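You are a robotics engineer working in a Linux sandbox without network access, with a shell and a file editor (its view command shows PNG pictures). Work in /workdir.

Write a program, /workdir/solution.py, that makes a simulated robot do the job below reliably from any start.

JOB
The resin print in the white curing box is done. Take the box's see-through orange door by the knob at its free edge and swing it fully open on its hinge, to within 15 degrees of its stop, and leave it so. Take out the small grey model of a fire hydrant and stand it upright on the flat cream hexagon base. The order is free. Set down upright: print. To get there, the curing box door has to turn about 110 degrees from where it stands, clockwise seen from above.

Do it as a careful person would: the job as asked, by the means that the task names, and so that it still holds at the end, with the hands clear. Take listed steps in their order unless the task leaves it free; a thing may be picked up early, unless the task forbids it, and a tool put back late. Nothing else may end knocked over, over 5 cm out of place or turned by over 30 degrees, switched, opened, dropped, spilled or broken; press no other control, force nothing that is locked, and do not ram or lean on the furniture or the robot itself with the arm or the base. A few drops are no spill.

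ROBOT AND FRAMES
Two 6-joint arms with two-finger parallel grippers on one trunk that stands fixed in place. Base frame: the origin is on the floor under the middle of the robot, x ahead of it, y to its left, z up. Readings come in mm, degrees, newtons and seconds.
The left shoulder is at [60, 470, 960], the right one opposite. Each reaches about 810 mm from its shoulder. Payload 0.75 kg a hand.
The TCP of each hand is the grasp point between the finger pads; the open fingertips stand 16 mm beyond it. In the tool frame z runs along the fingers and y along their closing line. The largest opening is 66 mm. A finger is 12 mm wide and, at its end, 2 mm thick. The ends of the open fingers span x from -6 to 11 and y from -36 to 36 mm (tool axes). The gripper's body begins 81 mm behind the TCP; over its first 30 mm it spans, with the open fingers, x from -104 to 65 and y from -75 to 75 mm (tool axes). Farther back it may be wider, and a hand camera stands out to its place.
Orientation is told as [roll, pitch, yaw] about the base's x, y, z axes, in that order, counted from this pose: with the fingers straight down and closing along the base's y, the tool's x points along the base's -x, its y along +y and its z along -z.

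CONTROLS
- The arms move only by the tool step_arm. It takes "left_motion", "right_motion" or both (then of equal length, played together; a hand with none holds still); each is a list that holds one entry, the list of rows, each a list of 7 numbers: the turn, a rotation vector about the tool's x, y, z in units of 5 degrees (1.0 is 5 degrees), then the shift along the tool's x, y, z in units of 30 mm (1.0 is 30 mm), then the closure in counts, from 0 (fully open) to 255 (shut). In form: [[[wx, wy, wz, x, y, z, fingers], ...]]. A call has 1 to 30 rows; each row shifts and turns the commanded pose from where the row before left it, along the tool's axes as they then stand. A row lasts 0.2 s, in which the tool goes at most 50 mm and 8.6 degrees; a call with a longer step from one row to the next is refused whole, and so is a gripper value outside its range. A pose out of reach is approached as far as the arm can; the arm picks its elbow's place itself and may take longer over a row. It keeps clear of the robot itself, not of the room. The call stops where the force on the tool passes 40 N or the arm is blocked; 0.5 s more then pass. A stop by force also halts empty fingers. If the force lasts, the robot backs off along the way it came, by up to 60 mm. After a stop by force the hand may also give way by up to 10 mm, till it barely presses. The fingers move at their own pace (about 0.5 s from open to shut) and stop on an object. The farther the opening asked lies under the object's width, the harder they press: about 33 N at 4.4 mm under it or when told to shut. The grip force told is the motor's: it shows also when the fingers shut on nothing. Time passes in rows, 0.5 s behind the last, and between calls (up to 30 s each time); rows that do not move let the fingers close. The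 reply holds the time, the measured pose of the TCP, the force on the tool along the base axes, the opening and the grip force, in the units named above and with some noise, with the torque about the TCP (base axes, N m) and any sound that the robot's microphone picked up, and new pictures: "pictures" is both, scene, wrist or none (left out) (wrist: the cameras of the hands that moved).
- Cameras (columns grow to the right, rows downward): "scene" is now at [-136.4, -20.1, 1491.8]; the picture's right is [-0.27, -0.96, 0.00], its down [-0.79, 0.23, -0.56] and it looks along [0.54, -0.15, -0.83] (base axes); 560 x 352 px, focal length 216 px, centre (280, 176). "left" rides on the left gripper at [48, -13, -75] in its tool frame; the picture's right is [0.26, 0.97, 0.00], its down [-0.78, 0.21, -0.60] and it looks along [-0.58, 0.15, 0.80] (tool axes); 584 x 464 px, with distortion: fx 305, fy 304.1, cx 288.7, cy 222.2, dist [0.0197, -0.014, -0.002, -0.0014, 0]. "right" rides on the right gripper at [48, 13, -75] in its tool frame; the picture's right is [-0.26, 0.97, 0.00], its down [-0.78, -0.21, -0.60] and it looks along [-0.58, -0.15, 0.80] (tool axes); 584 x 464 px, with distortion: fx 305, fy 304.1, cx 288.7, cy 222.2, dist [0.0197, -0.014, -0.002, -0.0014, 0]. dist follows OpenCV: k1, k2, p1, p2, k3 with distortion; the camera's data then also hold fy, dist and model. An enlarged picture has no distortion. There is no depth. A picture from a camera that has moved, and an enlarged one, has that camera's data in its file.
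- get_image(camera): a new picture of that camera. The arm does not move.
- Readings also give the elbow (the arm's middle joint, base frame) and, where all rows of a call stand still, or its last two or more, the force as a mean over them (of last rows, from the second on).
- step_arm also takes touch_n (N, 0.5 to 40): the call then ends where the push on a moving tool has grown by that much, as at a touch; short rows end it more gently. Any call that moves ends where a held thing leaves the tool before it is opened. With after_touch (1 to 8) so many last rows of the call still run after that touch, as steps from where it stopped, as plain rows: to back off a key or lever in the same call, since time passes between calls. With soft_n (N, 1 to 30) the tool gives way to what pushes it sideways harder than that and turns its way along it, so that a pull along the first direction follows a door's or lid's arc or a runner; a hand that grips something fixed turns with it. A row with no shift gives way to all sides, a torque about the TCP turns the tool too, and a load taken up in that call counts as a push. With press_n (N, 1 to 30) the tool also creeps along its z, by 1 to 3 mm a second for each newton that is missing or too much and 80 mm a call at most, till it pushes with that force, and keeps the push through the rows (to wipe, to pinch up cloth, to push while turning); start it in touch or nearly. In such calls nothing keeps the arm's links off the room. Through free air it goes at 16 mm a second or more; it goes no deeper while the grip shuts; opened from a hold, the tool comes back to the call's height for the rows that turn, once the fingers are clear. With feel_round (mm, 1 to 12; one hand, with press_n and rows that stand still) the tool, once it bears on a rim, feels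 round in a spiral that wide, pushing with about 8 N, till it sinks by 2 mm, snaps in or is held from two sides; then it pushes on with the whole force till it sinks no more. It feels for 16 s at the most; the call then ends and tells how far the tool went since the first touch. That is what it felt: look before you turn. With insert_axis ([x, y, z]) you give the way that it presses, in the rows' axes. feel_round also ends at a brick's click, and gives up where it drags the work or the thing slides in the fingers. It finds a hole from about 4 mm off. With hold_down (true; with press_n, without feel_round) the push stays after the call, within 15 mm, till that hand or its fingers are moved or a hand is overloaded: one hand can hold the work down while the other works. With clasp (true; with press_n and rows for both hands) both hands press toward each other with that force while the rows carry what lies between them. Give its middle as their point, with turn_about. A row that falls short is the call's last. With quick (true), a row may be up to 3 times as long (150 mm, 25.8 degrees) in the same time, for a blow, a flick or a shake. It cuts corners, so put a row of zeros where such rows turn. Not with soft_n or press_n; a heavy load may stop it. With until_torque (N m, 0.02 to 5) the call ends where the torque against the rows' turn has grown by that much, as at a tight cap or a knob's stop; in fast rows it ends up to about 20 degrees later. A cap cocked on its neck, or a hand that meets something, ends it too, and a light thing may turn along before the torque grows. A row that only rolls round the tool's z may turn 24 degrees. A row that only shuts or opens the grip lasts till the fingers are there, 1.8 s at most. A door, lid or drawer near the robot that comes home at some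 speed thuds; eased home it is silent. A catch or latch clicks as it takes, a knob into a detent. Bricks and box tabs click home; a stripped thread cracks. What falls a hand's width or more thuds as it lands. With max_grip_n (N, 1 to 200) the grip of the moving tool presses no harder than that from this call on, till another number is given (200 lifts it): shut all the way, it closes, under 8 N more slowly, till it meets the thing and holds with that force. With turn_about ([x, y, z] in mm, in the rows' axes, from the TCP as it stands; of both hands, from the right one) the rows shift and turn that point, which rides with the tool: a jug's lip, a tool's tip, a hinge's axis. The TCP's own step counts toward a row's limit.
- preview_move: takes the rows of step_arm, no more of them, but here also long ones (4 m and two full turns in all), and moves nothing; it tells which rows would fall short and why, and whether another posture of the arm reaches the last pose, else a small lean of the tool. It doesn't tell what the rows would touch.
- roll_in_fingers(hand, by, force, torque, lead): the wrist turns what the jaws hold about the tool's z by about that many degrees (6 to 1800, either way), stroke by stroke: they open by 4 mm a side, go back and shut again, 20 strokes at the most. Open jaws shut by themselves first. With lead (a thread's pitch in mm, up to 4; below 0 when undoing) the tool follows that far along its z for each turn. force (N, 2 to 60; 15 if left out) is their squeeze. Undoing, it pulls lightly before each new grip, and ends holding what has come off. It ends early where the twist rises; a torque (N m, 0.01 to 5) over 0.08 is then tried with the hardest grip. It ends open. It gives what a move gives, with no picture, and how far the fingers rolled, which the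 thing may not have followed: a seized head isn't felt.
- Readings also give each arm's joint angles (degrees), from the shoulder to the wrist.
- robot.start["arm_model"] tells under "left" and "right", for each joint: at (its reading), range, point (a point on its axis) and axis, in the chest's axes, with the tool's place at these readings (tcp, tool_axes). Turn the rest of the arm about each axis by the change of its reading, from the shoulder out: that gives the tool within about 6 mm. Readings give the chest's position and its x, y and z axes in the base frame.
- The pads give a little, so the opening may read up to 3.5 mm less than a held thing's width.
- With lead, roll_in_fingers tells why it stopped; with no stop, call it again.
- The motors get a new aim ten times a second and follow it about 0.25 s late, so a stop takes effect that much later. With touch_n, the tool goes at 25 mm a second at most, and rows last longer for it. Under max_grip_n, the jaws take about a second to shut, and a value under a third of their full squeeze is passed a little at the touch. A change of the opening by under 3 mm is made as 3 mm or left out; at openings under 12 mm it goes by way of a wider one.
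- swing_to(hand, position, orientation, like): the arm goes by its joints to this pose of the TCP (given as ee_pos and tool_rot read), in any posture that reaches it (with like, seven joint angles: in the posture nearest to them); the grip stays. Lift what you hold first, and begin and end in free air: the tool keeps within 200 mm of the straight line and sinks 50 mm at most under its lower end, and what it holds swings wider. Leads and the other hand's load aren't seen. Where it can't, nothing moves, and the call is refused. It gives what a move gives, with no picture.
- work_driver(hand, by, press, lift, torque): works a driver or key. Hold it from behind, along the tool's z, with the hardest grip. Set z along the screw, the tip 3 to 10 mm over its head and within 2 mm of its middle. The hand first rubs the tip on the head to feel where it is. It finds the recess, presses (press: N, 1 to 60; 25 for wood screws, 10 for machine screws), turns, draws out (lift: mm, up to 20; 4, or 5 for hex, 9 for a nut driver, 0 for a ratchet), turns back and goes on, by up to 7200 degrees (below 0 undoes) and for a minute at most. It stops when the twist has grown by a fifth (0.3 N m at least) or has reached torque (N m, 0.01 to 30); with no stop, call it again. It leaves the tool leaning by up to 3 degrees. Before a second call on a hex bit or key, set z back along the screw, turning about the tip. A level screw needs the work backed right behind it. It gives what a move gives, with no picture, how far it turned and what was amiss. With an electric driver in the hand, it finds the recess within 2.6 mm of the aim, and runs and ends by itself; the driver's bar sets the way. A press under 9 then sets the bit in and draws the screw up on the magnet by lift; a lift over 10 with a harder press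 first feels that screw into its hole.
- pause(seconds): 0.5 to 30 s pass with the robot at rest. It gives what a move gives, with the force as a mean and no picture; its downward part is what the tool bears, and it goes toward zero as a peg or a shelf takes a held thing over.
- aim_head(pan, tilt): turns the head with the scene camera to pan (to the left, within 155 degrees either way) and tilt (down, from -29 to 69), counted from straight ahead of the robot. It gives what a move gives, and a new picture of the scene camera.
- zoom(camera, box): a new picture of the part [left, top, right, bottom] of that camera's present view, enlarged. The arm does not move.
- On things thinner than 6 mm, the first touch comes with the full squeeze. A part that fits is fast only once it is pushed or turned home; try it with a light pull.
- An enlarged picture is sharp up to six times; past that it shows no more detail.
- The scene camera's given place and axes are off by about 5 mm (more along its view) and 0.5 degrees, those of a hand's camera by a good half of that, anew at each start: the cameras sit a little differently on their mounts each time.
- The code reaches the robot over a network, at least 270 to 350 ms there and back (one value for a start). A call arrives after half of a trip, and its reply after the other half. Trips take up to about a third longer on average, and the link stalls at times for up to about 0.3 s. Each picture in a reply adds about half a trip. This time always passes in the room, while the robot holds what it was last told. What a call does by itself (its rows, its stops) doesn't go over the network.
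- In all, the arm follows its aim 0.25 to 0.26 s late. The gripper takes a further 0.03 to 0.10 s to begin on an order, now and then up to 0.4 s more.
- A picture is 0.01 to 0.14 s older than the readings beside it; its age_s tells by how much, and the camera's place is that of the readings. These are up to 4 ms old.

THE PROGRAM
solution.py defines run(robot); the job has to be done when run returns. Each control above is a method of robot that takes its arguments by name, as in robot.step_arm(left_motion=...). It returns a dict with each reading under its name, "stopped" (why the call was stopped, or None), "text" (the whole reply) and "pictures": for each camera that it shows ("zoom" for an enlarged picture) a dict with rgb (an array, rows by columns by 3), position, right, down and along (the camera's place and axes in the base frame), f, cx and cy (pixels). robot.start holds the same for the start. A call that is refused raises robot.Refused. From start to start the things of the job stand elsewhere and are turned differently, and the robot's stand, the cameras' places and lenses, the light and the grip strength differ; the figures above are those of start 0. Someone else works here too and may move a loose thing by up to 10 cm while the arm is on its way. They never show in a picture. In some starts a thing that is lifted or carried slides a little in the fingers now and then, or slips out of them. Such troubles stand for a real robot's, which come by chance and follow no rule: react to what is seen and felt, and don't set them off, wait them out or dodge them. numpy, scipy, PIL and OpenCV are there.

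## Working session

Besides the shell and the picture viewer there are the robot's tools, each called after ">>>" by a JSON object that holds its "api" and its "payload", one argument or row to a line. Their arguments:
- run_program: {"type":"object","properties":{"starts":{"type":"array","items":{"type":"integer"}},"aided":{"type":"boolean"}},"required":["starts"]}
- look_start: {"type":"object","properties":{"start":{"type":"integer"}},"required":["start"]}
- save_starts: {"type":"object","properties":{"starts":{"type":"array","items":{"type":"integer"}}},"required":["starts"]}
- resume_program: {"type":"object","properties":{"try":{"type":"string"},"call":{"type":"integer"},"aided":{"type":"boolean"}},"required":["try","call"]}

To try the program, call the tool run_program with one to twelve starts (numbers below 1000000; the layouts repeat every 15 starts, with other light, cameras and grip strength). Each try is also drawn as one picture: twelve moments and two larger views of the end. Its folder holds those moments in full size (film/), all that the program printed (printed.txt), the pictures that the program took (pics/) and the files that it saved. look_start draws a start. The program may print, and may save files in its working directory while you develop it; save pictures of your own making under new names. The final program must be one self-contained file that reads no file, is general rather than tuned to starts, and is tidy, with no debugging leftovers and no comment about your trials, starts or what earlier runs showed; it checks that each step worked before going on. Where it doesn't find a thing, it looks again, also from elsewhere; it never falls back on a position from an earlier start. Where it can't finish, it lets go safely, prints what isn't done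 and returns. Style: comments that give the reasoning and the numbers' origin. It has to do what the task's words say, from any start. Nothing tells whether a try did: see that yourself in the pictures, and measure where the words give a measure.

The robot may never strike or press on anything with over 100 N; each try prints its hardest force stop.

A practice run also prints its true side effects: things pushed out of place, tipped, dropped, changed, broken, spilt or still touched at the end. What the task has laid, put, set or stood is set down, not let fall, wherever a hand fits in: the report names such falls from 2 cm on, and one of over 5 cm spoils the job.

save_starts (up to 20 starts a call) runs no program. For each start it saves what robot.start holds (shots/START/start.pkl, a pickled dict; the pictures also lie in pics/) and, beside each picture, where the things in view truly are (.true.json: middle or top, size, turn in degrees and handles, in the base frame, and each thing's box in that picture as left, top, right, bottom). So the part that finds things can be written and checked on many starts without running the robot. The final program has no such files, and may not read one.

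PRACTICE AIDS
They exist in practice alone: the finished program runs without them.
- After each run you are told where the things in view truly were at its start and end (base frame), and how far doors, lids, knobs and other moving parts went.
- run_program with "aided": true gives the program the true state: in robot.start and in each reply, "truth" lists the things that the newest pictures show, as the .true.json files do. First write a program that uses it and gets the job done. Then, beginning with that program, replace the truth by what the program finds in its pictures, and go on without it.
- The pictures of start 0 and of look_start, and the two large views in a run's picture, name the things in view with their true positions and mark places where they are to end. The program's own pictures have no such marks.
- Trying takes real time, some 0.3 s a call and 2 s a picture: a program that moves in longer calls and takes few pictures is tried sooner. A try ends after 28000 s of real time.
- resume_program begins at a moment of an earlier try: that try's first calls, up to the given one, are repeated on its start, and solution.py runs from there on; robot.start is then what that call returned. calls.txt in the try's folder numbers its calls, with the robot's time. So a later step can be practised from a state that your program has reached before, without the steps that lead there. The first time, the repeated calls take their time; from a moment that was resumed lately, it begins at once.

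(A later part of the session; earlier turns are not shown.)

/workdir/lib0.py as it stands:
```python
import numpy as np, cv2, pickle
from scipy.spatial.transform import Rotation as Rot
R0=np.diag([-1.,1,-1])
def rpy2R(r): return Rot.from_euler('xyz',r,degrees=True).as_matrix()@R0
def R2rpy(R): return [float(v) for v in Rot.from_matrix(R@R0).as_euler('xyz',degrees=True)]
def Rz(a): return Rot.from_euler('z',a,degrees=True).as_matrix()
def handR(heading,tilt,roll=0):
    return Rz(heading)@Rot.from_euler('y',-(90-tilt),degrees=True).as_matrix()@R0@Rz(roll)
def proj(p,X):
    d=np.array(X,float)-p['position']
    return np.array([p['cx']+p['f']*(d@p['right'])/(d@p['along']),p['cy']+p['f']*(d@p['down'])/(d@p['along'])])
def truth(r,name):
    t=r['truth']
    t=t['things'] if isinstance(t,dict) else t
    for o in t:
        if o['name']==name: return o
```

```bash
cd /workdir; ls runs/003_start0 runs/003_start0/pics; cat runs/003_start0/calls.txt; grep -v -e force -e torque -e opening -e chest runs/003_start0/printed.txt | cut -c1-420 | sed -n 2,50p
```

```text
runs/003_start0:
calls.txt
film
film.png
pics
printed.txt
solution.py

runs/003_start0/pics:
000_left.json
000_left.png
000_right.json
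000_right.png
000_scene.json
000_scene.png
003_scene.json
003_scene.png
004_zoom.json
004_zoom.png
005_zoom.json
005_zoom.png
007_right.json
007_right.png
008_scene.json
008_scene.png
009_zoom.json
009_zoom.png
011_right.json
011_right.png
012_scene.json
012_scene.png
013_zoom.json
013_zoom.png
1 2.0 s swing_to
2 3.7 s swing_to
3 5.2 s aim_head
4 5.8 s zoom
5 6.3 s zoom
6 9.7 s swing_to
7 10.1 s get_image
8 10.6 s get_image
9 11.1 s zoom
10 14.5 s swing_to
11 14.8 s get_image
12 15.3 s get_image
13 15.9 s zoom
time_s: 2.0
left_ee_pos: [305.0, 448.8, 1095.1]
left_tool_rot: [0.1, 1.0, -0.2]
left_joint angles: [5.0, -20.4, 0.0, 104.1, 0.0, 97.4, 4.7]
left_elbow: [11.1, 473.9, 1262.0]
right_ee_pos: [339.4, -244.8, 1077.0]
right_tool_rot: [-0.3, 0.4, 0.0]
right_joint angles: [38.9, 0.3, 0.0, 86.4, 0.1, 93.8, 38.8]
right_elbow: [108.0, -432.0, 1260.0]
head pan, tilt: [-15.9, 55.7]
time_s: 3.7
left_ee_pos: [303.9, 449.7, 1095.0]
left_tool_rot: [0.1, 1.1, -0.2]
left_joint angles: [4.8, -20.6, 0.0, 104.3, 0.0, 97.4, 4.6]
left_elbow: [10.0, 474.1, 1261.8]
right_ee_pos: [304.8, -448.4, 1094.4]
right_tool_rot: [-0.1, 1.0, 0.1]
right_joint angles: [5.0, -20.5, 0.0, 104.3, 0.0, 97.2, 4.9]
right_elbow: [11.1, -474.1, 1262.0]
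head pan, tilt: [-15.9, 55.7]
time_s: 5.2
left_ee_pos: [303.6, 449.8, 1094.8]
left_tool_rot: [0.1, 1.1, -0.1]
left_joint angles: [4.8, -20.6, 0.0, 104.4, 0.0, 97.4, 4.6]
left_elbow: [10.0, 474.1, 1261.8]
right_ee_pos: [304.5, -449.2, 1094.1]
right_tool_rot: [-0.1, 1.1, 0.0]
right_joint angles: [4.9, -20.5, 0.0, 104.4, 0.0, 97.2, 4.8]
right_elbow: [11.1, -474.1, 1262.0]
head pan, tilt: [-0.1, 42.0]
3.70 times; it has an f, cx and cy of its own
{'position': array([-1.2080e+02, -1.0000e-01,  1.5109e+03]), 'right': array([-0.001, -1.   ,  0.   ]), 'down': array([-6.696e-01,  7.000e-04, -7.427e-01]), 'along': array([ 7.427e-01, -7.000e-04, -6.696e-01]), 'f': 799.1, 'cx': 326.3, 'cy': 155.6, 'age_s': 0.132, 'rgb': (352, 560, 3)}
{'position': array([-1.2080e+02, -1.0000e-01,  1.5109e+03]), 'right': array([-0.001, -1.   ,  0.   ]), 'down': array([-6.696e-01,  7.000e-04, -7.427e-01]), 'along': array([ 7.427e-01, -7.000e-04, -6.696e-01]), 'f': 1331.8, 'cx': 354.1, 'cy': 142.0, 'age_s': 0.119, 'rgb': (352, 560, 3)}
[ 388.43650814 -148.98989873  937.        ] [1.5902773407317584e-14, -59.999999999999986, 44.999999999999986]
time_s: 9.7
left_ee_pos: [302.7, 449.9, 1094.3]
left_tool_rot: [0.1, 1.2, -0.1]
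left_joint angles: [4.8, -20.7, 0.0, 104.5, 0.0, 97.5, 4.6]
left_elbow: [10.0, 474.1, 1261.8]
right_ee_pos: [389.6, -150.9, 936.3]
right_tool_rot: [-0.2, -59.8, 44.8]
right_joint angles: [43.8, 4.0, 0.0, 132.7, -2.1, -16.4, 1.5]
right_elbow: [118.0, -413.9, 1255.0]
head pan, tilt: [-0.1, 42.0]
[{'name': 'curing box door', 'centre': [473.0, -27.0, 906.0], 'handles': [[511.0, -95.0, 905.0]], 'moves': 'turns', 'axis': [0.0, 0.0, -1.0], 'pivot': [401.0, 46.0, 900.0], 'now': 0.0, 'shut_open': [0.0, 110.0]}, {'name': 'bare hexagon base', 'centre': [618.0, -214.0, 767.0], 'size': [84.0, 73.0, 14.0], 'yaw': -30.0, 'tilt': 0, 'foot_top_z': [760.0, 774.0]}, {'name': 'start key', 'centre': [516.0, -64.0, 793.0], 'han
[ 423.7918472  -113.63455967  877.        ] [25.505550260982567, 67.73125550470313, -107.72683044319635]
time_s: 14.5
left_ee_pos: [302.2, 450.1, 1094.3]
left_tool_rot: [0.1, 1.2, -0.1]
```

View /workdir/runs/003_start0/film.png

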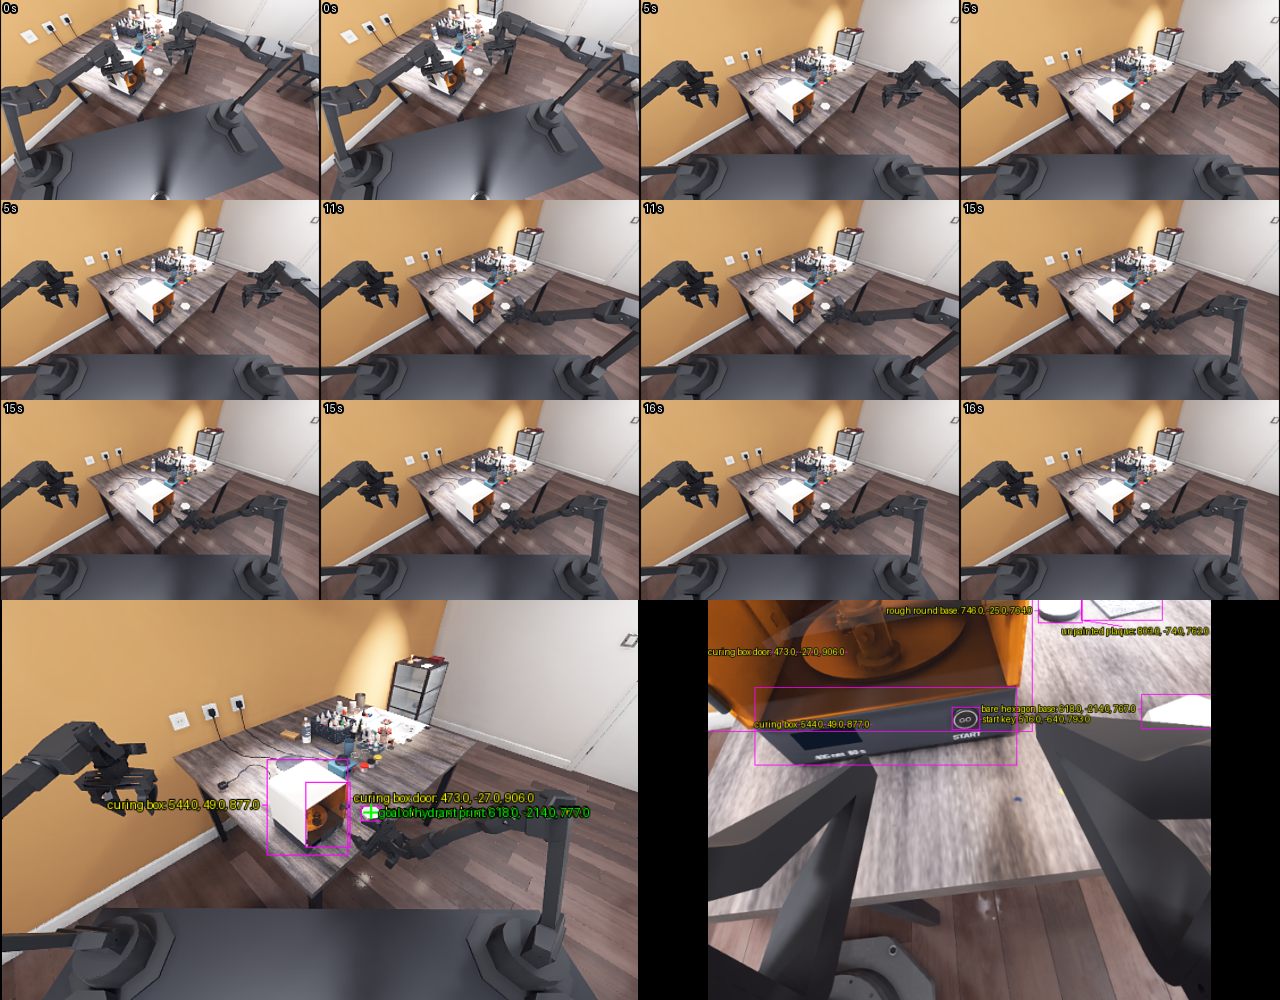

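```bash
cd /workdir; cat > mont.py <<'EOF'
import sys,cv2,numpy as np
def mont(files,out,cols=3,scale=1.0):
    ims=[]
    for f in files:
        im=cv2.imread(f) if isinstance(f,str) else f
        if scale!=1: im=cv2.resize(im,None,fx=scale,fy=scale,interpolation=cv2.INTER_AREA if scale<1 else cv2.INTER_CUBIC)
        if isinstance(f,str): cv2.putText(im,'/'.join(f.split('/')[1:]).replace('pics/','')[:-4],(3,12),0,0.4,(0,255,0),1)
        ims.append(im)
    H=max(i.shape[0] for i in ims); W=max(i.shape[1] for i in ims)
    rows=(len(ims)+cols-1)//cols
    o=np.zeros((rows*H,cols*W,3),np.uint8)
    for k,i in enumerate(ims): o[k//cols*H:k//cols*H+i.shape[0],k%cols*W:k%cols*W+i.shape[1]]=i
    cv2.imwrite(out,o)
if __name__=='__main__':
    mont(sys.argv[4:],sys.argv[1],int(sys.argv[2]),float(sys.argv[3]))
EOF
P=runs/003_start0/pics; python3 mont.py tmp/m.png 2 1.3 $P/004_zoom.png $P/005_zoom.png $P/009_zoom.png $P/013_zoom.png; python3 mont.py tmp/m2.png 2 1.3 $P/007_right.png $P/011_right.png
```

```text
(no output)
```

View /workdir/tmp/m.png

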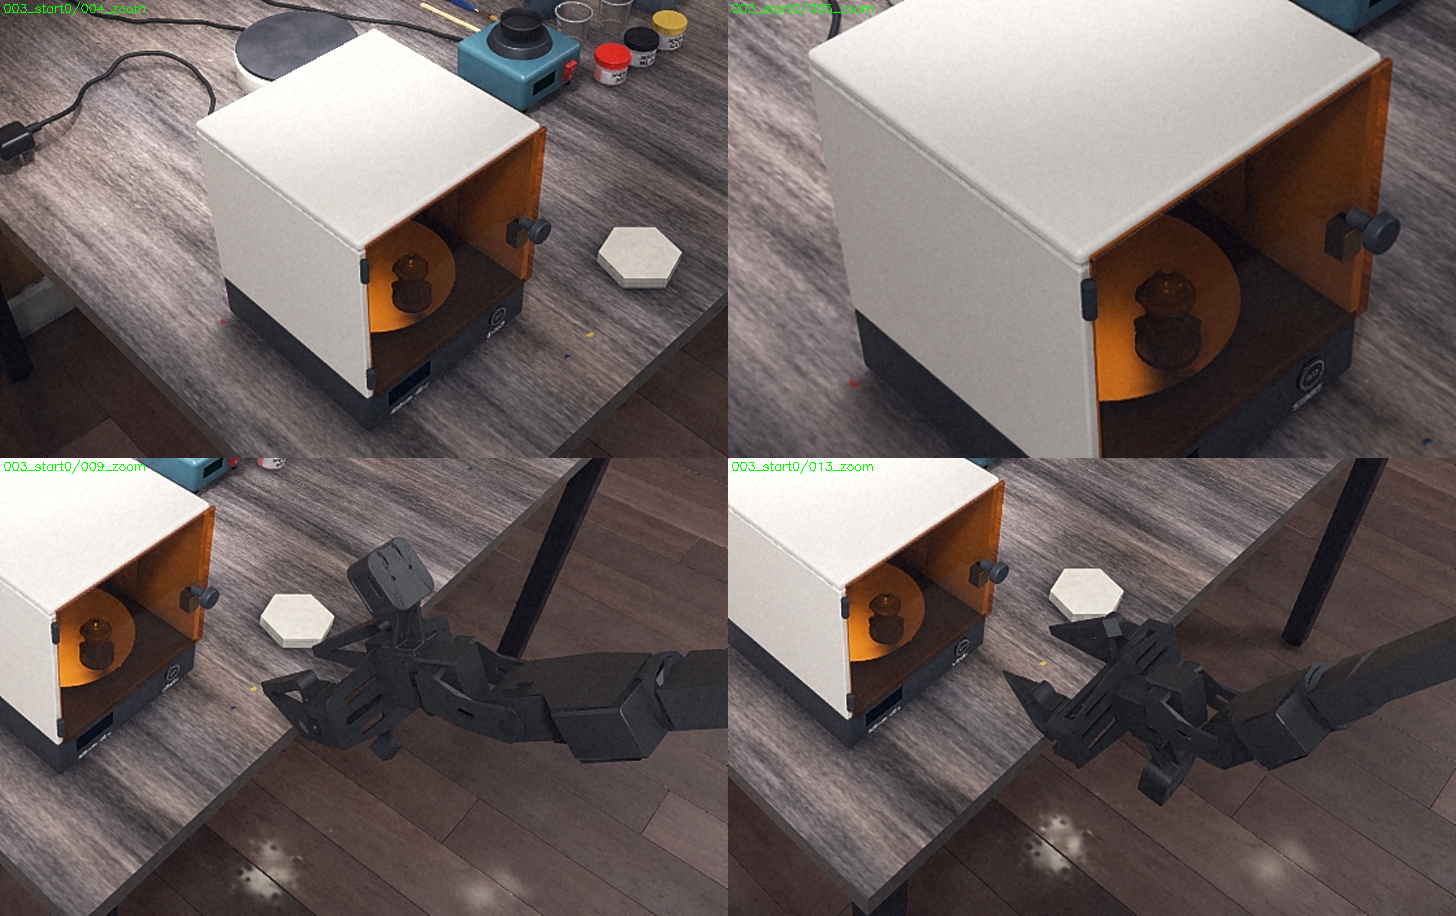

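View /workdir/tmp/m2.png

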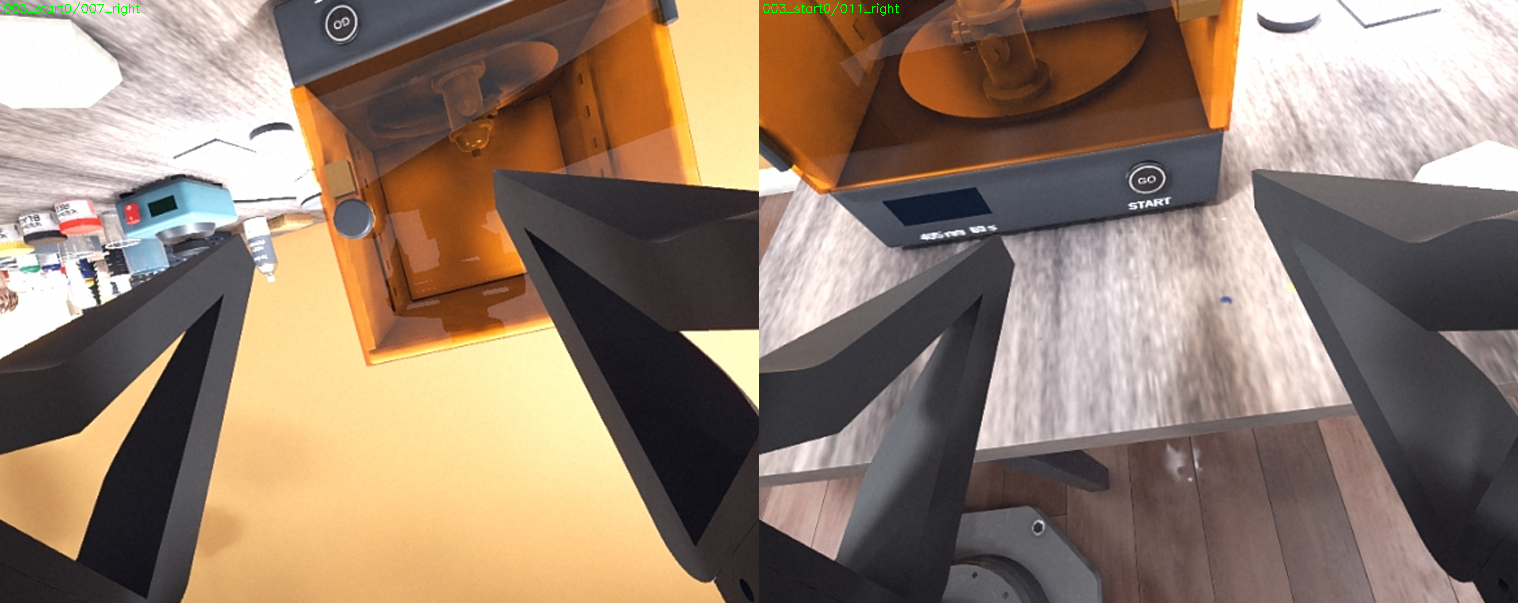

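```bash
cd /workdir; cat >> lib0.py <<'EOF'
def pose(r,h): return np.array(r[h+'_ee_pos'],float),rpy2R(r[h+'_tool_rot'])
def rows_between(poses,f):
    rows=[]
    for (P,R),(P2,R2) in zip(poses,poses[1:]):
        rows.append([*(Rot.from_matrix(R.T@R2).as_rotvec(degrees=True)/5),*(R.T@(P2-P)/30),f])
    return [[float(v) for v in r] for r in rows]
def line(A,B,mm=20,deg=5):
    w=Rot.from_matrix(A[1].T@B[1]).as_rotvec()
    n=int(max(1,np.ceil(np.linalg.norm(B[0]-A[0])/mm),np.ceil(np.degrees(np.linalg.norm(w))/deg)))
    return [(A[0]+(B[0]-A[0])*k/n,A[1]@Rot.from_rotvec(w*k/n).as_matrix()) for k in range(n+1)]
def err(A,B):
    return np.round(B[0]-A[0],1),np.round(Rot.from_matrix(B[1]@A[1].T).as_rotvec(degrees=True),1)
EOF
cat lib0.py > solution.py; cat >> solution.py <<'EOF'
def run(robot):
    s=robot.start
    box=truth(s,'curing box'); c=np.array(box['centre']); yaw=box['yaw']
    r=robot.swing_to(hand='left',position=[300,450,1100],orientation=[0,0,0])
    r=robot.swing_to(hand='right',position=[300,-450,1100],orientation=[0,0,0])
    r=robot.aim_head(pan=0,tilt=42)
    p=r['pictures']['scene']; u=proj(p,c); h=p['f']*0.2
    r=robot.zoom(camera='scene',box=[int(u[0]-h*1.59),int(u[1]-h),int(u[0]+h*1.59),int(u[1]+h)])
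    K=np.array(truth(s,'curing box door')['handles'][0],float)
    R=handR(yaw+10,45); P=K-R[:,2]*100
    r=robot.swing_to(hand='right',position=list(P),orientation=R2rpy(R))
    cmd=(P,R)
    def show(t): print(t,r['time_s'],*err(cmd,pose(r,'right')),r['right_wrist_force'],r['right_joint angles'],r['stopped'])
    show('swing')
    for k in range(3):
        r=robot.step_arm(right_motion=[[[0,0,0,0,0,0,0]]*2]); show('zero')
    log=[]
    for d in [(0,0,5),(0,0,5),(0,0,5),(0,0,-5),(0,0,-5),(0,0,-5),(0,5,0),(0,5,0),(0,-5,0),(0,-5,0),(5,0,0),(5,0,0),(-5,0,0),(-5,0,0)]:
        new=(cmd[0]+Rz(yaw)@d,cmd[1])
        r=robot.step_arm(right_motion=[rows_between(line(cmd,new),0)]); cmd=new; show(str(d))
    r=robot.pause(seconds=2); show('pause')
    for hd,t,back,off in [(10,45,100,(0,0,0)),(10,45,60,(0,0,0)),(10,45,30,(0,0,0)),(50,45,50,(0,0,0)),(70,40,60,(0,0,0)),(0,40,150,(0,80,0)),(20,50,150,(0,60,30)),(-10,55,130,(0,100,0))]:
        R=handR(yaw+hd,t); new=(K-R[:,2]*back+Rz(yaw)@off,R)
        r=robot.step_arm(right_motion=[rows_between(line(cmd,new),0)+[[0]*7]*2],pictures='wrist'); cmd=new; show(str((hd,t,back)))
        log.append(r)
        p=r['pictures']['right']; u=proj(p,K); h=p['f']*40/np.linalg.norm(K-p['position'])
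        try: log.append(robot.zoom(camera='right',box=[int(u[0]-h*1.26),int(u[1]-h),int(u[0]+h*1.26),int(u[1]+h)]))
        except robot.Refused as e: print(e)
    pickle.dump(log,open('log.pkl','wb'))
EOF
```

```text
(no output)
```

>>> {"api": "run_program", "payload": {
  "starts": [0],
  "aided": true
}}

```text
start 0: the program ran to its end; ended at 55 s after 39 calls; force stops 0; side effects: none; picture: runs/004_start0/film.png
truly, at the start (base frame, mm): curing box door middle [473.0, -27.0, 906.0], turned to 0.0 degrees (shut 0.0, open 110.0); bare hexagon base middle [618.0, -214.0, 767.0], turned -30.0 degrees; curing box middle [544.0, 49.0, 877.0], turned 45.0 degrees
truly, at the end (base frame, mm): curing box door middle [473.0, -27.0, 906.0], turned to 0.0 degrees (shut 0.0, open 110.0); bare hexagon base middle [618.0, -214.0, 767.0], turned -30.0 degrees; start key middle [516.0, -64.0, 793.0], slid to -0.0 (shut 0.0, open 2.0); curing box middle [544.0, 49.0, 877.0], turned 45.0 degrees
truly, parts that move: curing box door turns from 0 (shut) to 110 (open) degrees: 0 at the start, 0 to 0 on the way, 0 at the end; start key slides from 0 (shut) to 2 (open) mm: -0 at the start, -0 to -0 on the way, -0 at the end; shaker switch turns from -9 (shut) to 9 (open) degrees: -9 at the start, -9 to -9 on the way, -9 at the end; shaker cup slides from 0 (shut) to 4 (open) mm: -0 at the start, -0 to -0 on the way, -0 at the end
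.9, -49.9] None
(0, 0, 5) 15.3 [ -1.6  -2.7 -18. ] [-1.   1.7 -0.1] [-5.6, -3.5, -7.3] [31.2, 10.9, 0.0, 103.7, 35.2, 29.6, -48.8] None
(0, 0, -5) 16.4 [ -1.2  -1.9 -12.1] [-0.8  1.5  0.1] [0.6, -0.5, 1.3] [31.2, 10.9, 0.0, 103.6, 35.6, 29.4, -49.3] None
(0, 0, -5) 17.4 [ 0.4 -0.7 -5.4] [-0.4  0.8  0.1] [1.7, 0.3, 4.6] [31.2, 10.9, 0.0, 103.6, 36.5, 28.8, -50.3] None
(0, 0, -5) 18.5 [ 0.5 -1.  -1.9] [-0.1  0.3  0.1] [2.9, 0.2, 6.4] [31.3, 11.0, 0.0, 104.1, 37.5, 28.1, -51.5] None
(0, 5, 0) 19.6 [-0.1 -1.1 -5. ] [-0.2  0.7  0.2] [4.3, 0.7, 4.4] [31.9, 11.0, 0.0, 104.6, 37.4, 27.6, -51.0] None
(0, 5, 0) 20.6 [ 0.4 -0.5 -5.7] [-0.3  0.6  0.2] [5.2, 1.5, 3.9] [32.7, 11.0, 0.0, 104.7, 36.7, 27.1, -49.9] None
(0, -5, 0) 21.6 [-1.9  1.3 -6.1] [-0.4  0.5  0.2] [-2.4, 0.5, 1.5] [32.4, 11.0, 0.0, 104.8, 36.9, 27.0, -50.3] None
(0, -5, 0) 22.7 [-2.8 -0.9 -7. ] [-0.5  0.8  0.2] [-12.0, -5.0, -0.4] [31.5, 11.0, 0.0, 104.8, 37.4, 27.7, -51.4] None
(5, 0, 0) 23.8 [-2.8 -2.2 -6.6] [-0.4  0.7  0.2] [-13.1, -6.9, -1.6] [31.5, 11.7, 0.0, 103.9, 37.4, 27.9, -51.3] None
(5, 0, 0) 24.8 [-1.1 -3.  -6.6] [-0.4  0.8 -0. ] [-13.9, -8.6, -2.2] [31.5, 12.7, 0.0, 102.5, 36.6, 28.1, -50.3] None
(-5, 0, 0) 25.9 [ 0.6  0.2 -9.5] [-0.5  1.   0.1] [6.2, 3.6, 3.1] [31.5, 12.7, 0.0, 102.9, 37.1, 28.1, -50.9] None
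(-5, 0, 0) 27.0 [ -0.8   1.4 -17.4] [-1.1  1.8  0.3] [11.8, 7.5, 0.6] [31.5, 12.7, 0.0, 104.1, 37.6, 28.0, -51.6] None
pause 29.8 [ -1.3   0.5 -17.9] [-1.   1.9  0.3] [10.6, 6.7, -0.6] [31.5, 12.6, 0.0, 104.3, 37.7, 27.9, -51.6] None
(10, 45, 100) 31.2 [ -1.4   0.4 -17.9] [-1.   1.9  0.3] [10.0, 7.0, -0.5] [31.5, 12.6, 0.0, 104.4, 37.7, 27.9, -51.6] None
(10, 45, 60) 33.8 [-3.7 -4.  -7.5] [-0.6  1.1  0.1] [-11.8, -8.7, 2.6] [32.8, 17.5, 0.0, 101.2, 39.7, 25.0, -53.1] None
(10, 45, 30) 36.2 [-3.9 -3.6 -7.8] [-0.7  1.2  0.2] [-11.4, -8.5, 2.6] [33.9, 22.7, 0.0, 97.6, 40.6, 23.2, -53.6] None
(50, 45, 50) 39.9 [-3.7 -1.6 -7.6] [-0.7  0.7 -0. ] [-18.6, -7.7, -1.1] [23.2, 35.0, 0.0, 73.6, 47.6, 64.7, -90.2] None
(70, 40, 60) 42.9 [-2.5 -1.5 -9.5] [-0.8  0.7  0. ] [-27.0, -9.3, -1.9] [20.1, 51.2, 0.0, 46.1, 49.2, 89.7, -98.1] None
(0, 40, 150) 47.8 [  1.2  -0.2 -16.9] [-1.5  1.4 -0.1] [11.6, 11.6, -2.9] [49.6, -0.3, 0.0, 118.5, -14.2, 14.3, 16.8] None
(20, 50, 150) 50.8 [-2.1 -1.3 -7. ] [-0.6  0.7  0. ] [-13.0, -8.4, -5.9] [34.3, 4.9, 0.0, 95.9, 26.4, 47.5, -43.1] None
(-10, 55, 130) 54.1 [-1.6 -2.7 -7.7] [-0.5  0.5  0.2] [-7.9, -12.8, -4.3] [56.1, 10.6, 0.0, 93.8, -17.0, 44.4, 29.7] None
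```

```bash
cd /workdir; head -7 runs/004_start0/printed.txt; P=runs/004_start0/pics; ls $P | grep png | tr '\n' ' '; python3 mont.py tmp/m.png 4 0.75 $(ls $P/*.png | tail -16)
```

```text
swing 8.4 [-1.  -2.3 -3.7] [-0.3  0.6  0.1] [-3.1, -2.8, 4.5] [31.2, 10.9, 0.0, 104.5, 37.6, 28.1, -51.6] None
zero 9.6 [-0.9 -2.1 -3.9] [-0.3  0.6  0.1] [-2.4, -3.4, 5.3] [31.2, 10.9, 0.0, 104.5, 37.7, 28.0, -51.7] None
zero 10.9 [-0.9 -2.1 -4.2] [-0.3  0.6  0.1] [-4.0, -2.4, 4.7] [31.2, 10.9, 0.0, 104.6, 37.7, 28.0, -51.7] None
zero 12.2 [-0.9 -1.9 -4.4] [-0.3  0.6  0.1] [-3.8, -3.4, 4.0] [31.2, 10.9, 0.0, 104.6, 37.7, 28.0, -51.7] None
(0, 0, 5) 13.2 [ -1.6  -3.  -10.7] [-0.6  1.  -0.1] [-8.8, -4.8, -3.1] [31.2, 11.0, 0.0, 104.6, 36.8, 28.3, -50.7] None
(0, 0, 5) 14.3 [ -1.7  -2.9 -14.5] [-0.9  1.4  0. ] [-8.9, -4.4, -4.2] [31.2, 11.0, 0.0, 104.2, 36.1, 28.9, -49.9] None
(0, 0, 5) 15.3 [ -1.6  -2.7 -18. ] [-1.   1.7 -0.1] [-5.6, -3.5, -7.3] [31.2, 10.9, 0.0, 103.7, 35.2, 29.6, -48.8] None
000_left.png 000_right.png 000_scene.png 003_scene.png 004_zoom.png 028_right.png 029_zoom.png 030_right.png 032_zoom.png 033_right.png 034_zoom.png 035_right.png 037_zoom.png 038_right.png 039_zoom.png 040_right.png 042_zoom.png 043_right.png 044_zoom.png 045_right.png 047_zoom.png 
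```

View /workdir/tmp/m.png

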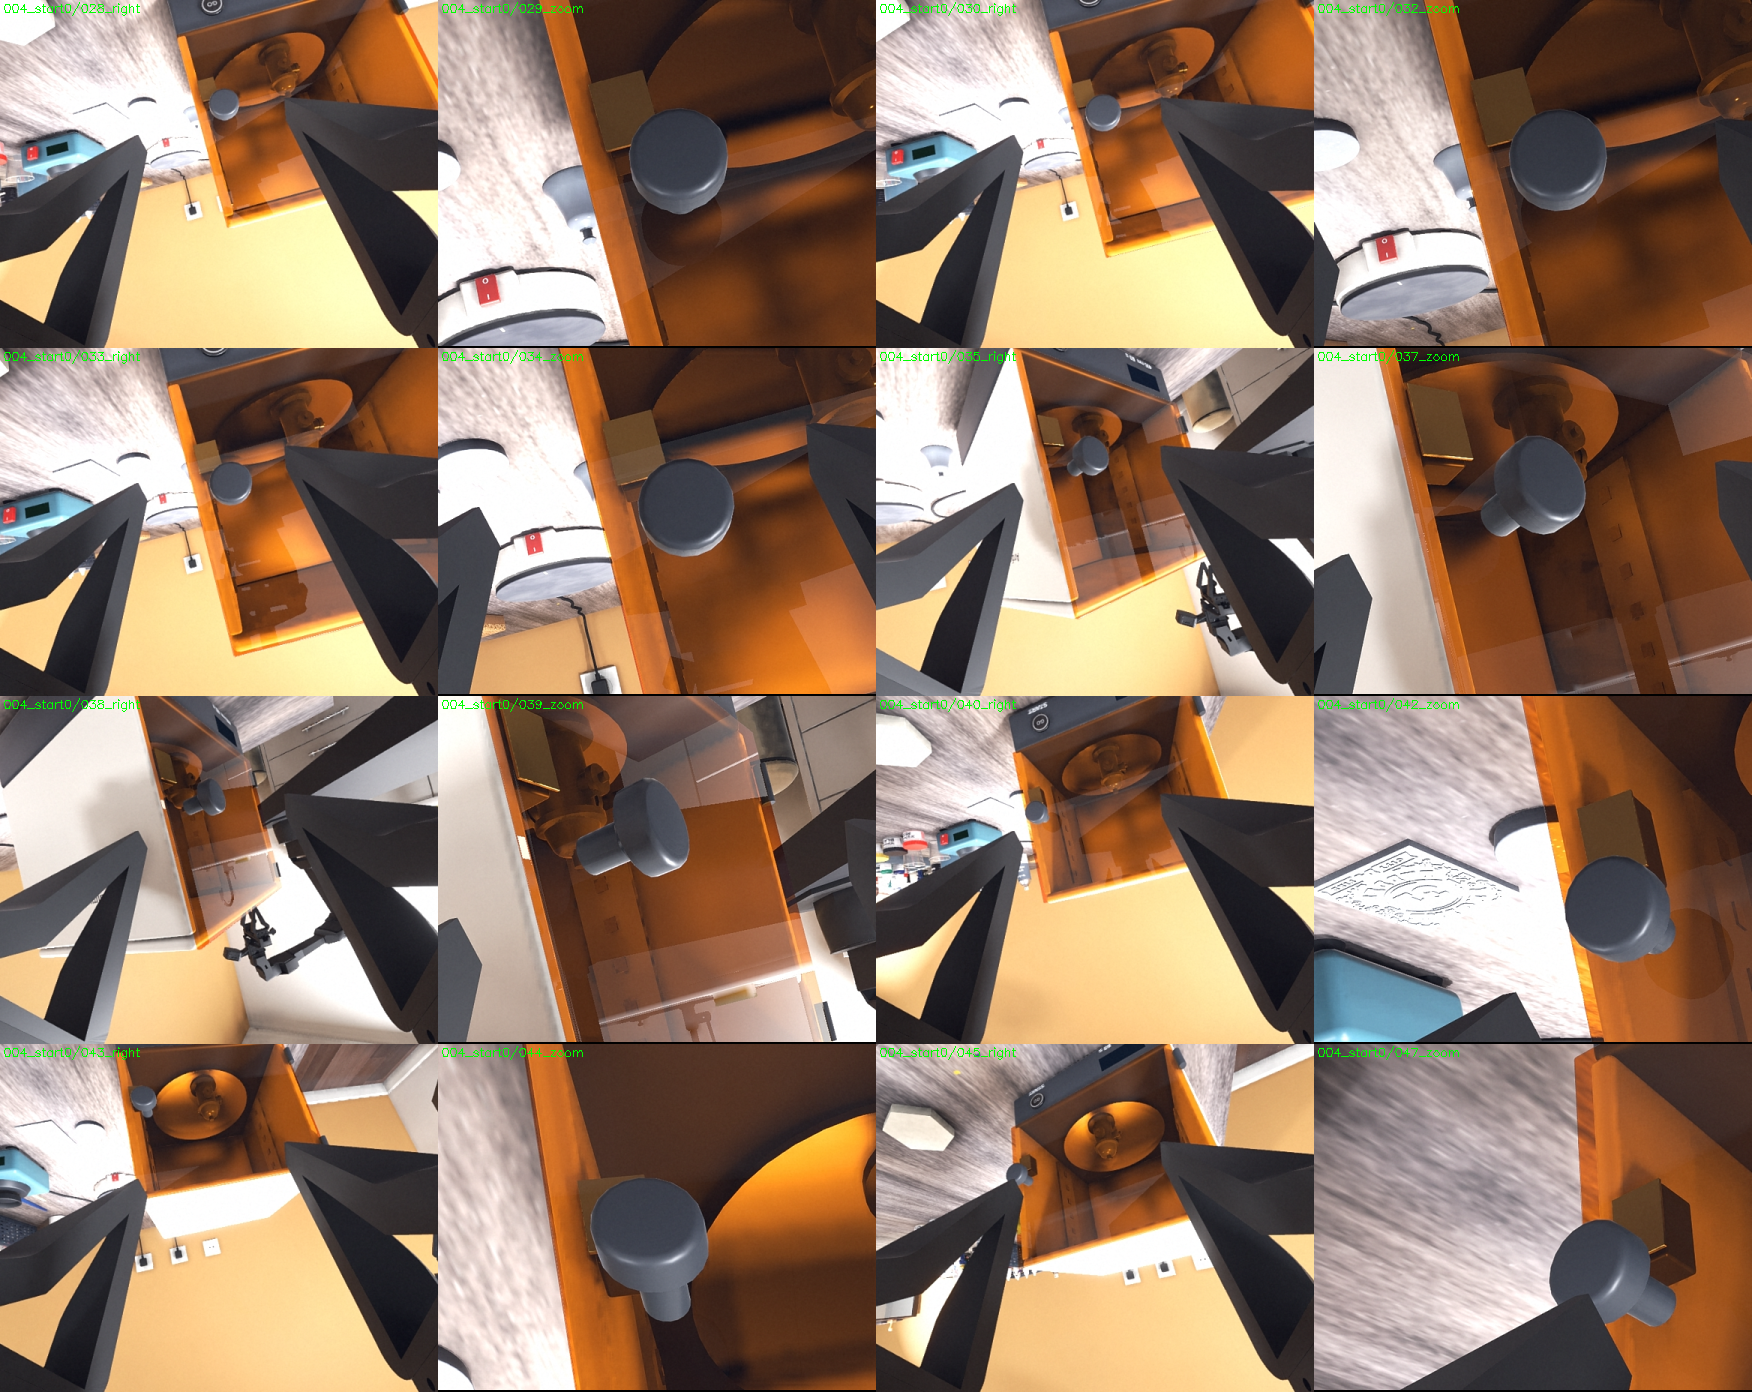

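```bash
cd /workdir; cat >> lib0.py <<'EOF'
def Rx(a): return Rot.from_euler('x',a,degrees=True).as_matrix()
def Ry(a): return Rot.from_euler('y',a,degrees=True).as_matrix()
CT=np.array([[0,0,1.],[0,1,0],[-1,0,0]])
UP=np.hypot(59.55,300); UA=np.degrees(np.arctan2(59.55,300)); FO=300.; HA=199.7
def shoulder(h): return np.array([60.,470 if h=='left' else -470,960])
def getq(r,h):
    q=np.array(r[h+'_joint angles'])[[0,1,3,4,5,6]]
    return q*(np.array([-1,1,1,-1,1,-1]) if h=='left' else 1)
def fk(h,q):
    A=Rz(q[0]); e=shoulder(h)+A@Ry(q[1]+UA)@[0,0,UP]; B=A@Ry(q[1]+q[2]-90); w=e+B[:,0]*FO
    R=B@Rx(q[3])@Ry(q[4])@Rx(q[5])@CT
    return w+R[:,2]*HA,R
def ik(h,P,R,near):
    w=P-R[:,2]*HA-shoulder(h); r=np.hypot(w[0],w[1]); d=np.linalg.norm(w)
    if d>=UP+FO: return None
    q1=np.degrees(np.arctan2(w[1],w[0])); el=np.degrees(np.arctan2(w[2],r))
    a=np.degrees(np.arccos((UP**2+d*d-FO**2)/(2*UP*d))); b=np.degrees(np.arccos((FO**2+d*d-UP**2)/(2*FO*d)))
    q2=90-el-a-UA; q3=b-el+90-q2
    M=(Rz(q1)@Ry(b-el)).T@R@CT.T
    q5=np.degrees(np.arccos(np.clip(M[0,0],-1,1))); q4=np.degrees(np.arctan2(M[1,0],-M[2,0])); q6=np.degrees(np.arctan2(M[0,1],M[0,2]))
    wr=lambda x:(x+180)%360-180
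    c=[np.array([q1,q2,q3,q4,q5,q6]),np.array([q1,q2,q3,wr(q4+180),-q5,wr(q6+180)])]
    return min(c,key=lambda q:np.abs(q-near).sum())
EOF
cat > an1.py <<'EOF'
from lib0 import *
import re
np.set_printoptions(precision=2,suppress=True,linewidth=200)
L=open('runs/004_start0/printed.txt').read().splitlines()
K=np.array([511.,-95,905]); yaw=45
R=handR(55,45); P=K-R[:,2]*100
cmds=[(P,R)]*4
for d in [(0,0,5),(0,0,5),(0,0,5),(0,0,-5),(0,0,-5),(0,0,-5),(0,5,0),(0,5,0),(0,-5,0),(0,-5,0),(5,0,0),(5,0,0),(-5,0,0),(-5,0,0)]:
    cmds.append((cmds[-1][0]+Rz(yaw)@d,R))
cmds.append(cmds[-1])
for hd,t,back,off in [(10,45,100,(0,0,0)),(10,45,60,(0,0,0)),(10,45,30,(0,0,0)),(50,45,50,(0,0,0)),(70,40,60,(0,0,0)),(0,40,150,(0,80,0)),(20,50,150,(0,60,30)),(-10,55,130,(0,100,0))]:
    R=handR(yaw+hd,t); cmds.append((K-R[:,2]*back+Rz(yaw)@off,R))
pq=None
for l,c in zip(L,cmds):
    q=np.array(eval(re.findall(r'\[[^\]]*\]',l)[-1]))[[0,1,3,4,5,6]]
    qc=ik('right',*c,q)
    print(l[:14],'dq',q-(pq if pq is not None else q),'err',q-qc); pq=q
EOF
python3 an1.py
```

```text
swing 8.4 [-1. dq [0. 0. 0. 0. 0. 0.] err [-0.24  0.19  0.2  -0.01  0.51 -0.14]
zero 9.6 [-0.9 dq [ 0.   0.   0.   0.1 -0.1 -0.1] err [-0.24  0.19  0.2   0.09  0.41 -0.24]
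zero 10.9 [-0. dq [0.  0.  0.1 0.  0.  0. ] err [-0.24  0.19  0.3   0.09  0.41 -0.24]
zero 12.2 [-0. dq [0. 0. 0. 0. 0. 0.] err [-0.24  0.19  0.3   0.09  0.41 -0.24]
(0, 0, 5) 13.2 dq [ 0.   0.1  0.  -0.9  0.3  1. ] err [-0.24  0.68  0.8   0.2   0.   -0.38]
(0, 0, 5) 14.3 dq [ 0.   0.  -0.4 -0.7  0.6  0.8] err [-0.24  1.06  0.92  0.46 -0.12 -0.68]
(0, 0, 5) 15.3 dq [ 0.  -0.1 -0.5 -0.9  0.7  1.1] err [-0.24  1.32  0.95  0.47 -0.15 -0.62]
(0, 0, -5) 16. dq [ 0.   0.  -0.1  0.4 -0.2 -0.5] err [-0.24  0.96  0.32 -0.04  0.38 -0.08]
(0, 0, -5) 17. dq [ 0.   0.   0.   0.9 -0.6 -1. ] err [-0.24  0.58 -0.2  -0.1   0.5   0.02]
(0, 0, -5) 18. dq [ 0.1  0.1  0.5  1.  -0.7 -1.2] err [-0.14  0.29 -0.2  -0.11  0.51 -0.04]
(0, 5, 0) 19.6 dq [ 0.6  0.   0.5 -0.1 -0.5  0.5] err [-0.26  0.49  0.03  0.4   0.47 -0.57]
(0, 5, 0) 20.6 dq [ 0.8  0.   0.1 -0.7 -0.5  1.1] err [-0.19  0.67 -0.13  0.34  0.43 -0.53]
(0, -5, 0) 21. dq [-0.3  0.   0.1  0.2 -0.1 -0.4] err [ 0.24  0.49  0.23 -0.1  -0.13  0.13]
(0, -5, 0) 22. dq [-0.9  0.   0.   0.5  0.7 -1.1] err [ 0.06  0.29  0.5  -0.21  0.11  0.06]
(5, 0, 0) 23.8 dq [ 0.   0.7 -0.9  0.   0.2  0.1] err [-0.11  0.17  0.79  0.36  0.12 -0.57]
(5, 0, 0) 24.8 dq [ 0.   1.  -1.4 -0.8  0.2  1. ] err [-0.28  0.34  0.58  0.14  0.12 -0.3 ]
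(-5, 0, 0) 25. dq [ 0.   0.   0.4  0.5  0.  -0.6] err [-0.11  1.17 -0.21  0.06  0.32 -0.17]
(-5, 0, 0) 27. dq [ 0.   0.   1.2  0.5 -0.1 -0.7] err [ 0.06  1.99 -0.2  -0.01  0.41 -0.14]
pause 29.8 [ - dq [ 0.  -0.1  0.2  0.1 -0.1  0. ] err [ 0.06  1.89  0.    0.09  0.31 -0.14]
(10, 45, 100)  dq [0.  0.  0.1 0.  0.  0. ] err [ 0.06  1.89  0.1   0.09  0.31 -0.14]
(10, 45, 60) 3 dq [ 1.3  4.9 -3.2  2.  -2.9 -1.5] err [-0.21  0.06  0.89  0.13  0.44 -0.23]
(10, 45, 30) 3 dq [ 1.1  5.2 -3.6  0.9 -1.8 -0.5] err [-0.16  0.1   0.93 -0.08  0.39 -0.07]
(50, 45, 50) 3 dq [-10.7  12.3 -24.    7.   41.5 -36.6] err [ 0.08 -0.02  1.17 -0.23 -0.35 -0.06]
(70, 40, 60) 4 dq [ -3.1  16.2 -27.5   1.6  25.   -7.9] err [ 0.11  0.08  1.47 -0.54 -0.42 -0.49]
(0, 40, 150) 4 dq [ 29.5 -51.5  72.4 -63.4 -75.4 114.9] err [-0.15  1.9   0.14  0.58 -0.09 -0.59]
(20, 50, 150)  dq [-15.3   5.2 -22.6  40.6  33.2 -59.9] err [ 0.03  0.21  0.76 -0.04 -0.02 -0.06]
(-10, 55, 130) dq [ 21.8   5.7  -2.1 -43.4  -3.1  72.8] err [-0.14  0.02  1.11  0.13 -0.49 -0.28]
```

```bash
cd /workdir; cat > an2.py <<'EOF'
from lib0 import *
LAY=[(544,49,45),(580,14,45),(570,0,0),(509,84,45),(570,-100,0),(615,49,45),(544,120,45),(620,-50,0)]
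LO=np.array([-175,-104,25,-170,-100,-170]);HI=np.array([175,66,172,170,120,170])
def grasp(lay,a,t,ph,back=0):
    B=Rz(lay[2]); c=np.array([lay[0],lay[1],0.])
    D=B@Rz(-a); K=c+B@[-104,99,0]+D@[-22,-177,905]
    R=D@Rx(ph)@handR(0,t)
    return K-R[:,2]*back,R
for lay in LAY:
    print(lay)
    for h in ['right','left']:
        out=[]
        for t in (30,45,55):
            for ph in (-90,-60,-30,0,30,60,90):
                ok=[]
                for a in range(0,115,5):
                    q=ik(h,*grasp(lay,a,t,ph),np.array([0,0,0,0,60,0]))
                    if q is not None and (q>LO).all() and (q<HI).all(): ok.append(a)
                if ok: out.append(f'{t}/{ph}:{ok[0]}-{ok[-1]}'+('' if len(ok)==(ok[-1]-ok[0])//5+1 else '*'))
        print('  ',h,' '.join(out))
EOF
python3 an2.py
```

```text
(544, 49, 45)
   right 30/-90:0-65 30/-60:0-75 30/-30:0-85 30/0:0-95 30/30:0-105 30/60:0-100 30/90:0-105 45/-90:0-55 45/-60:0-65 45/-30:0-85 45/0:0-105 45/30:0-110 45/60:0-110 45/90:0-110 55/-90:0-45 55/-60:0-60 55/-30:0-85 55/0:0-110 55/30:0-110 55/60:0-110 55/90:0-110
   left 30/-90:35-110 30/-60:30-110 30/-30:40-110 30/0:55-110 30/30:65-110 30/60:70-110 30/90:75-110 45/-90:20-110 45/-60:20-110 45/-30:35-110 45/0:55-110 45/30:70-110 45/60:80-110 45/90:85-110 55/-90:10-110 55/-60:10-110 55/-30:35-110 55/0:60-110 55/30:75-110 55/60:85-110 55/90:90-110
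(580, 14, 45)
   right 30/-90:0-70 30/-60:0-80 30/-30:0-90 30/0:0-100 30/30:0-110 30/60:0-105 30/90:0-110 45/-90:0-60 45/-60:0-70 45/-30:0-90 45/0:0-110 45/30:0-110 45/60:0-110 45/90:0-110 55/-90:0-50 55/-60:0-65 55/-30:0-95 55/0:0-110 55/30:0-110 55/60:0-110 55/90:0-110
   left 30/-90:45-110 30/-60:45-110 30/-30:50-110 30/0:60-110 30/30:70-110 30/60:80-110 30/90:85-110 45/-90:35-110 45/-60:35-110 45/-30:50-110 45/0:65-110 45/30:80-110 45/60:85-110 45/90:90-110 55/-90:30-110 55/-60:30-110 55/-30:50-110 55/0:70-110 55/30:85-110 55/60:90-110 55/90:100-110
(570, 0, 0)
   right 30/-90:0-10 30/-60:0-20 30/-30:0-30 30/0:0-40 30/30:0-50 30/60:0-50 30/90:0-50 45/-60:0-10 45/-30:0-30 45/0:0-45 45/30:0-60 45/60:0-60 45/90:0-60 55/-30:0-25 55/0:0-50 55/30:0-65 55/60:0-65 55/90:0-65
   left 30/-90:0-110 30/-60:0-110 30/-30:0-110 30/0:0-110 30/30:10-110 30/60:20-110 30/90:25-110 45/-90:0-110 45/-60:0-110 45/-30:0-110 45/0:5-110 45/30:15-110 45/60:25-110 45/90:35-110 55/-90:0-105 55/-60:0-110 55/-30:0-110 55/0:10-110 55/30:25-110 55/60:30-110 55/90:40-110
(509, 84, 45)
   right 30/-90:0-60 30/-60:0-70 30/-30:0-80 30/0:0-90 30/30:0-100 30/60:0-90 30/90:0-100 45/-90:0-50 45/-60:0-60 45/-30:0-80 45/0:0-100 45/30:0-110 45/60:0-100 45/90:0-110 55/-90:0-40 55/-60:0-55 55/-30:0-80 55/0:0-105 55/30:0-110 55/60:0-110 55/90:0-110
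   left 30/-90:20-110 30/-60:20-110 30/-30:30-110 30/0:40-110 30/30:55-110 30/60:65-110 30/90:70-110 45/-90:5-110 45/-60:0-110 45/-30:20-110 45/0:45-110 45/30:60-110 45/60:70-110 45/90:80-110 55/-90:0-110 55/-60:0-110 55/-30:15-110 55/0:45-110 55/30:65-110 55/60:80-110 55/90:85-110
(570, -100, 0)
   right 30/-90:0-25 30/-60:0-35 30/-30:0-45 30/0:0-60 30/30:0-65 30/60:0-60 30/90:0-70 45/-90:0-15 45/-60:0-30 45/-30:0-50 45/0:0-65 45/30:0-75 45/60:0-70 45/90:0-75 55/-90:0-5 55/-60:0-20 55/-30:0-50 55/0:0-70 55/30:0-80 55/60:0-80 55/90:0-80
   left 30/-90:5-110 30/-60:5-110 30/-30:10-110 30/0:20-110 30/30:30-110 30/60:35-110 30/90:40-110 45/-90:0-110 45/-60:0-110 45/-30:10-110 45/0:25-110 45/30:35-110 45/60:45-110 45/90:50-110 55/-90:0-105 55/-60:0-110 55/-30:15-110 55/0:30-110 55/30:45-110 55/60:50-110 55/90:55-110
(615, 49, 45)
   right 30/-90:0-65 30/-60:0-75 30/-30:0-85 30/0:0-100 30/30:0-105 30/60:0-100 30/90:0-105 45/-90:0-55 45/-60:0-65 45/-30:0-85 45/0:0-105 45/30:0-110 45/60:0-105 45/90:0-110 55/-90:0-40 55/-60:0-60 55/-30:0-85 55/0:0-105 55/30:0-110 55/60:0-110 55/90:5-110
   left 30/-90:40-110 30/-60:40-110 30/-30:45-110 30/0:55-110 30/30:65-110 30/60:75-110 30/90:80-110 45/-90:30-110 45/-60:30-110 45/-30:45-110 45/0:60-110 45/30:75-110 45/60:80-110 45/90:85-110 55/-90:25-110 55/-60:25-110 55/-30:45-110 55/0:65-110 55/30:80-110 55/60:85-110 55/90:95-110
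(544, 120, 45)
   right 30/-90:0-55 30/-60:0-65 30/-30:0-75 30/0:0-85 30/30:0-95 30/60:0-90 30/90:0-95 45/-90:0-40 45/-60:0-55 45/-30:0-70 45/0:0-90 45/30:0-100 45/60:0-100* 45/90:0-105 55/-90:0-25 55/-60:0-45 55/-30:0-70 55/0:0-95 55/30:0-105 55/60:0-110* 55/90:0-110
   left 30/-90:15-110 30/-60:10-110 30/-30:20-110 30/0:35-110 30/30:50-110 30/60:55-110 30/90:65-110 45/-90:0-110 45/-60:0-110 45/-30:10-110 45/0:35-110 45/30:55-110 45/60:65-110 45/90:75-110 55/-90:0-110 55/-60:0-110 55/-30:5-110 55/0:40-110 55/30:60-110 55/60:70-110 55/90:80-110
(620, -50, 0)
   right 30/-90:0-20 30/-60:0-25 30/-30:0-40 30/0:0-50 30/30:0-55 30/60:0-55 30/90:0-60 45/-90:0-0 45/-60:0-15 45/-30:0-35 45/0:0-55 45/30:0-65 45/60:0-65 45/90:0-65 55/-60:0-5 55/-30:0-35 55/0:0-55 55/30:0-70 55/60:0-75* 55/90:0-75
   left 30/-90:0-110 30/-60:0-110 30/-30:5-110 30/0:15-110 30/30:25-110 30/60:30-110 30/90:35-110 45/-90:0-105 45/-60:0-110 45/-30:5-110 45/0:20-110 45/30:30-110 45/60:35-110 45/90:45-110 55/-90:0-100 55/-60:0-110 55/-30:5-110 55/0:25-110 55/30:35-110 55/60:45-110 55/90:50-110
```

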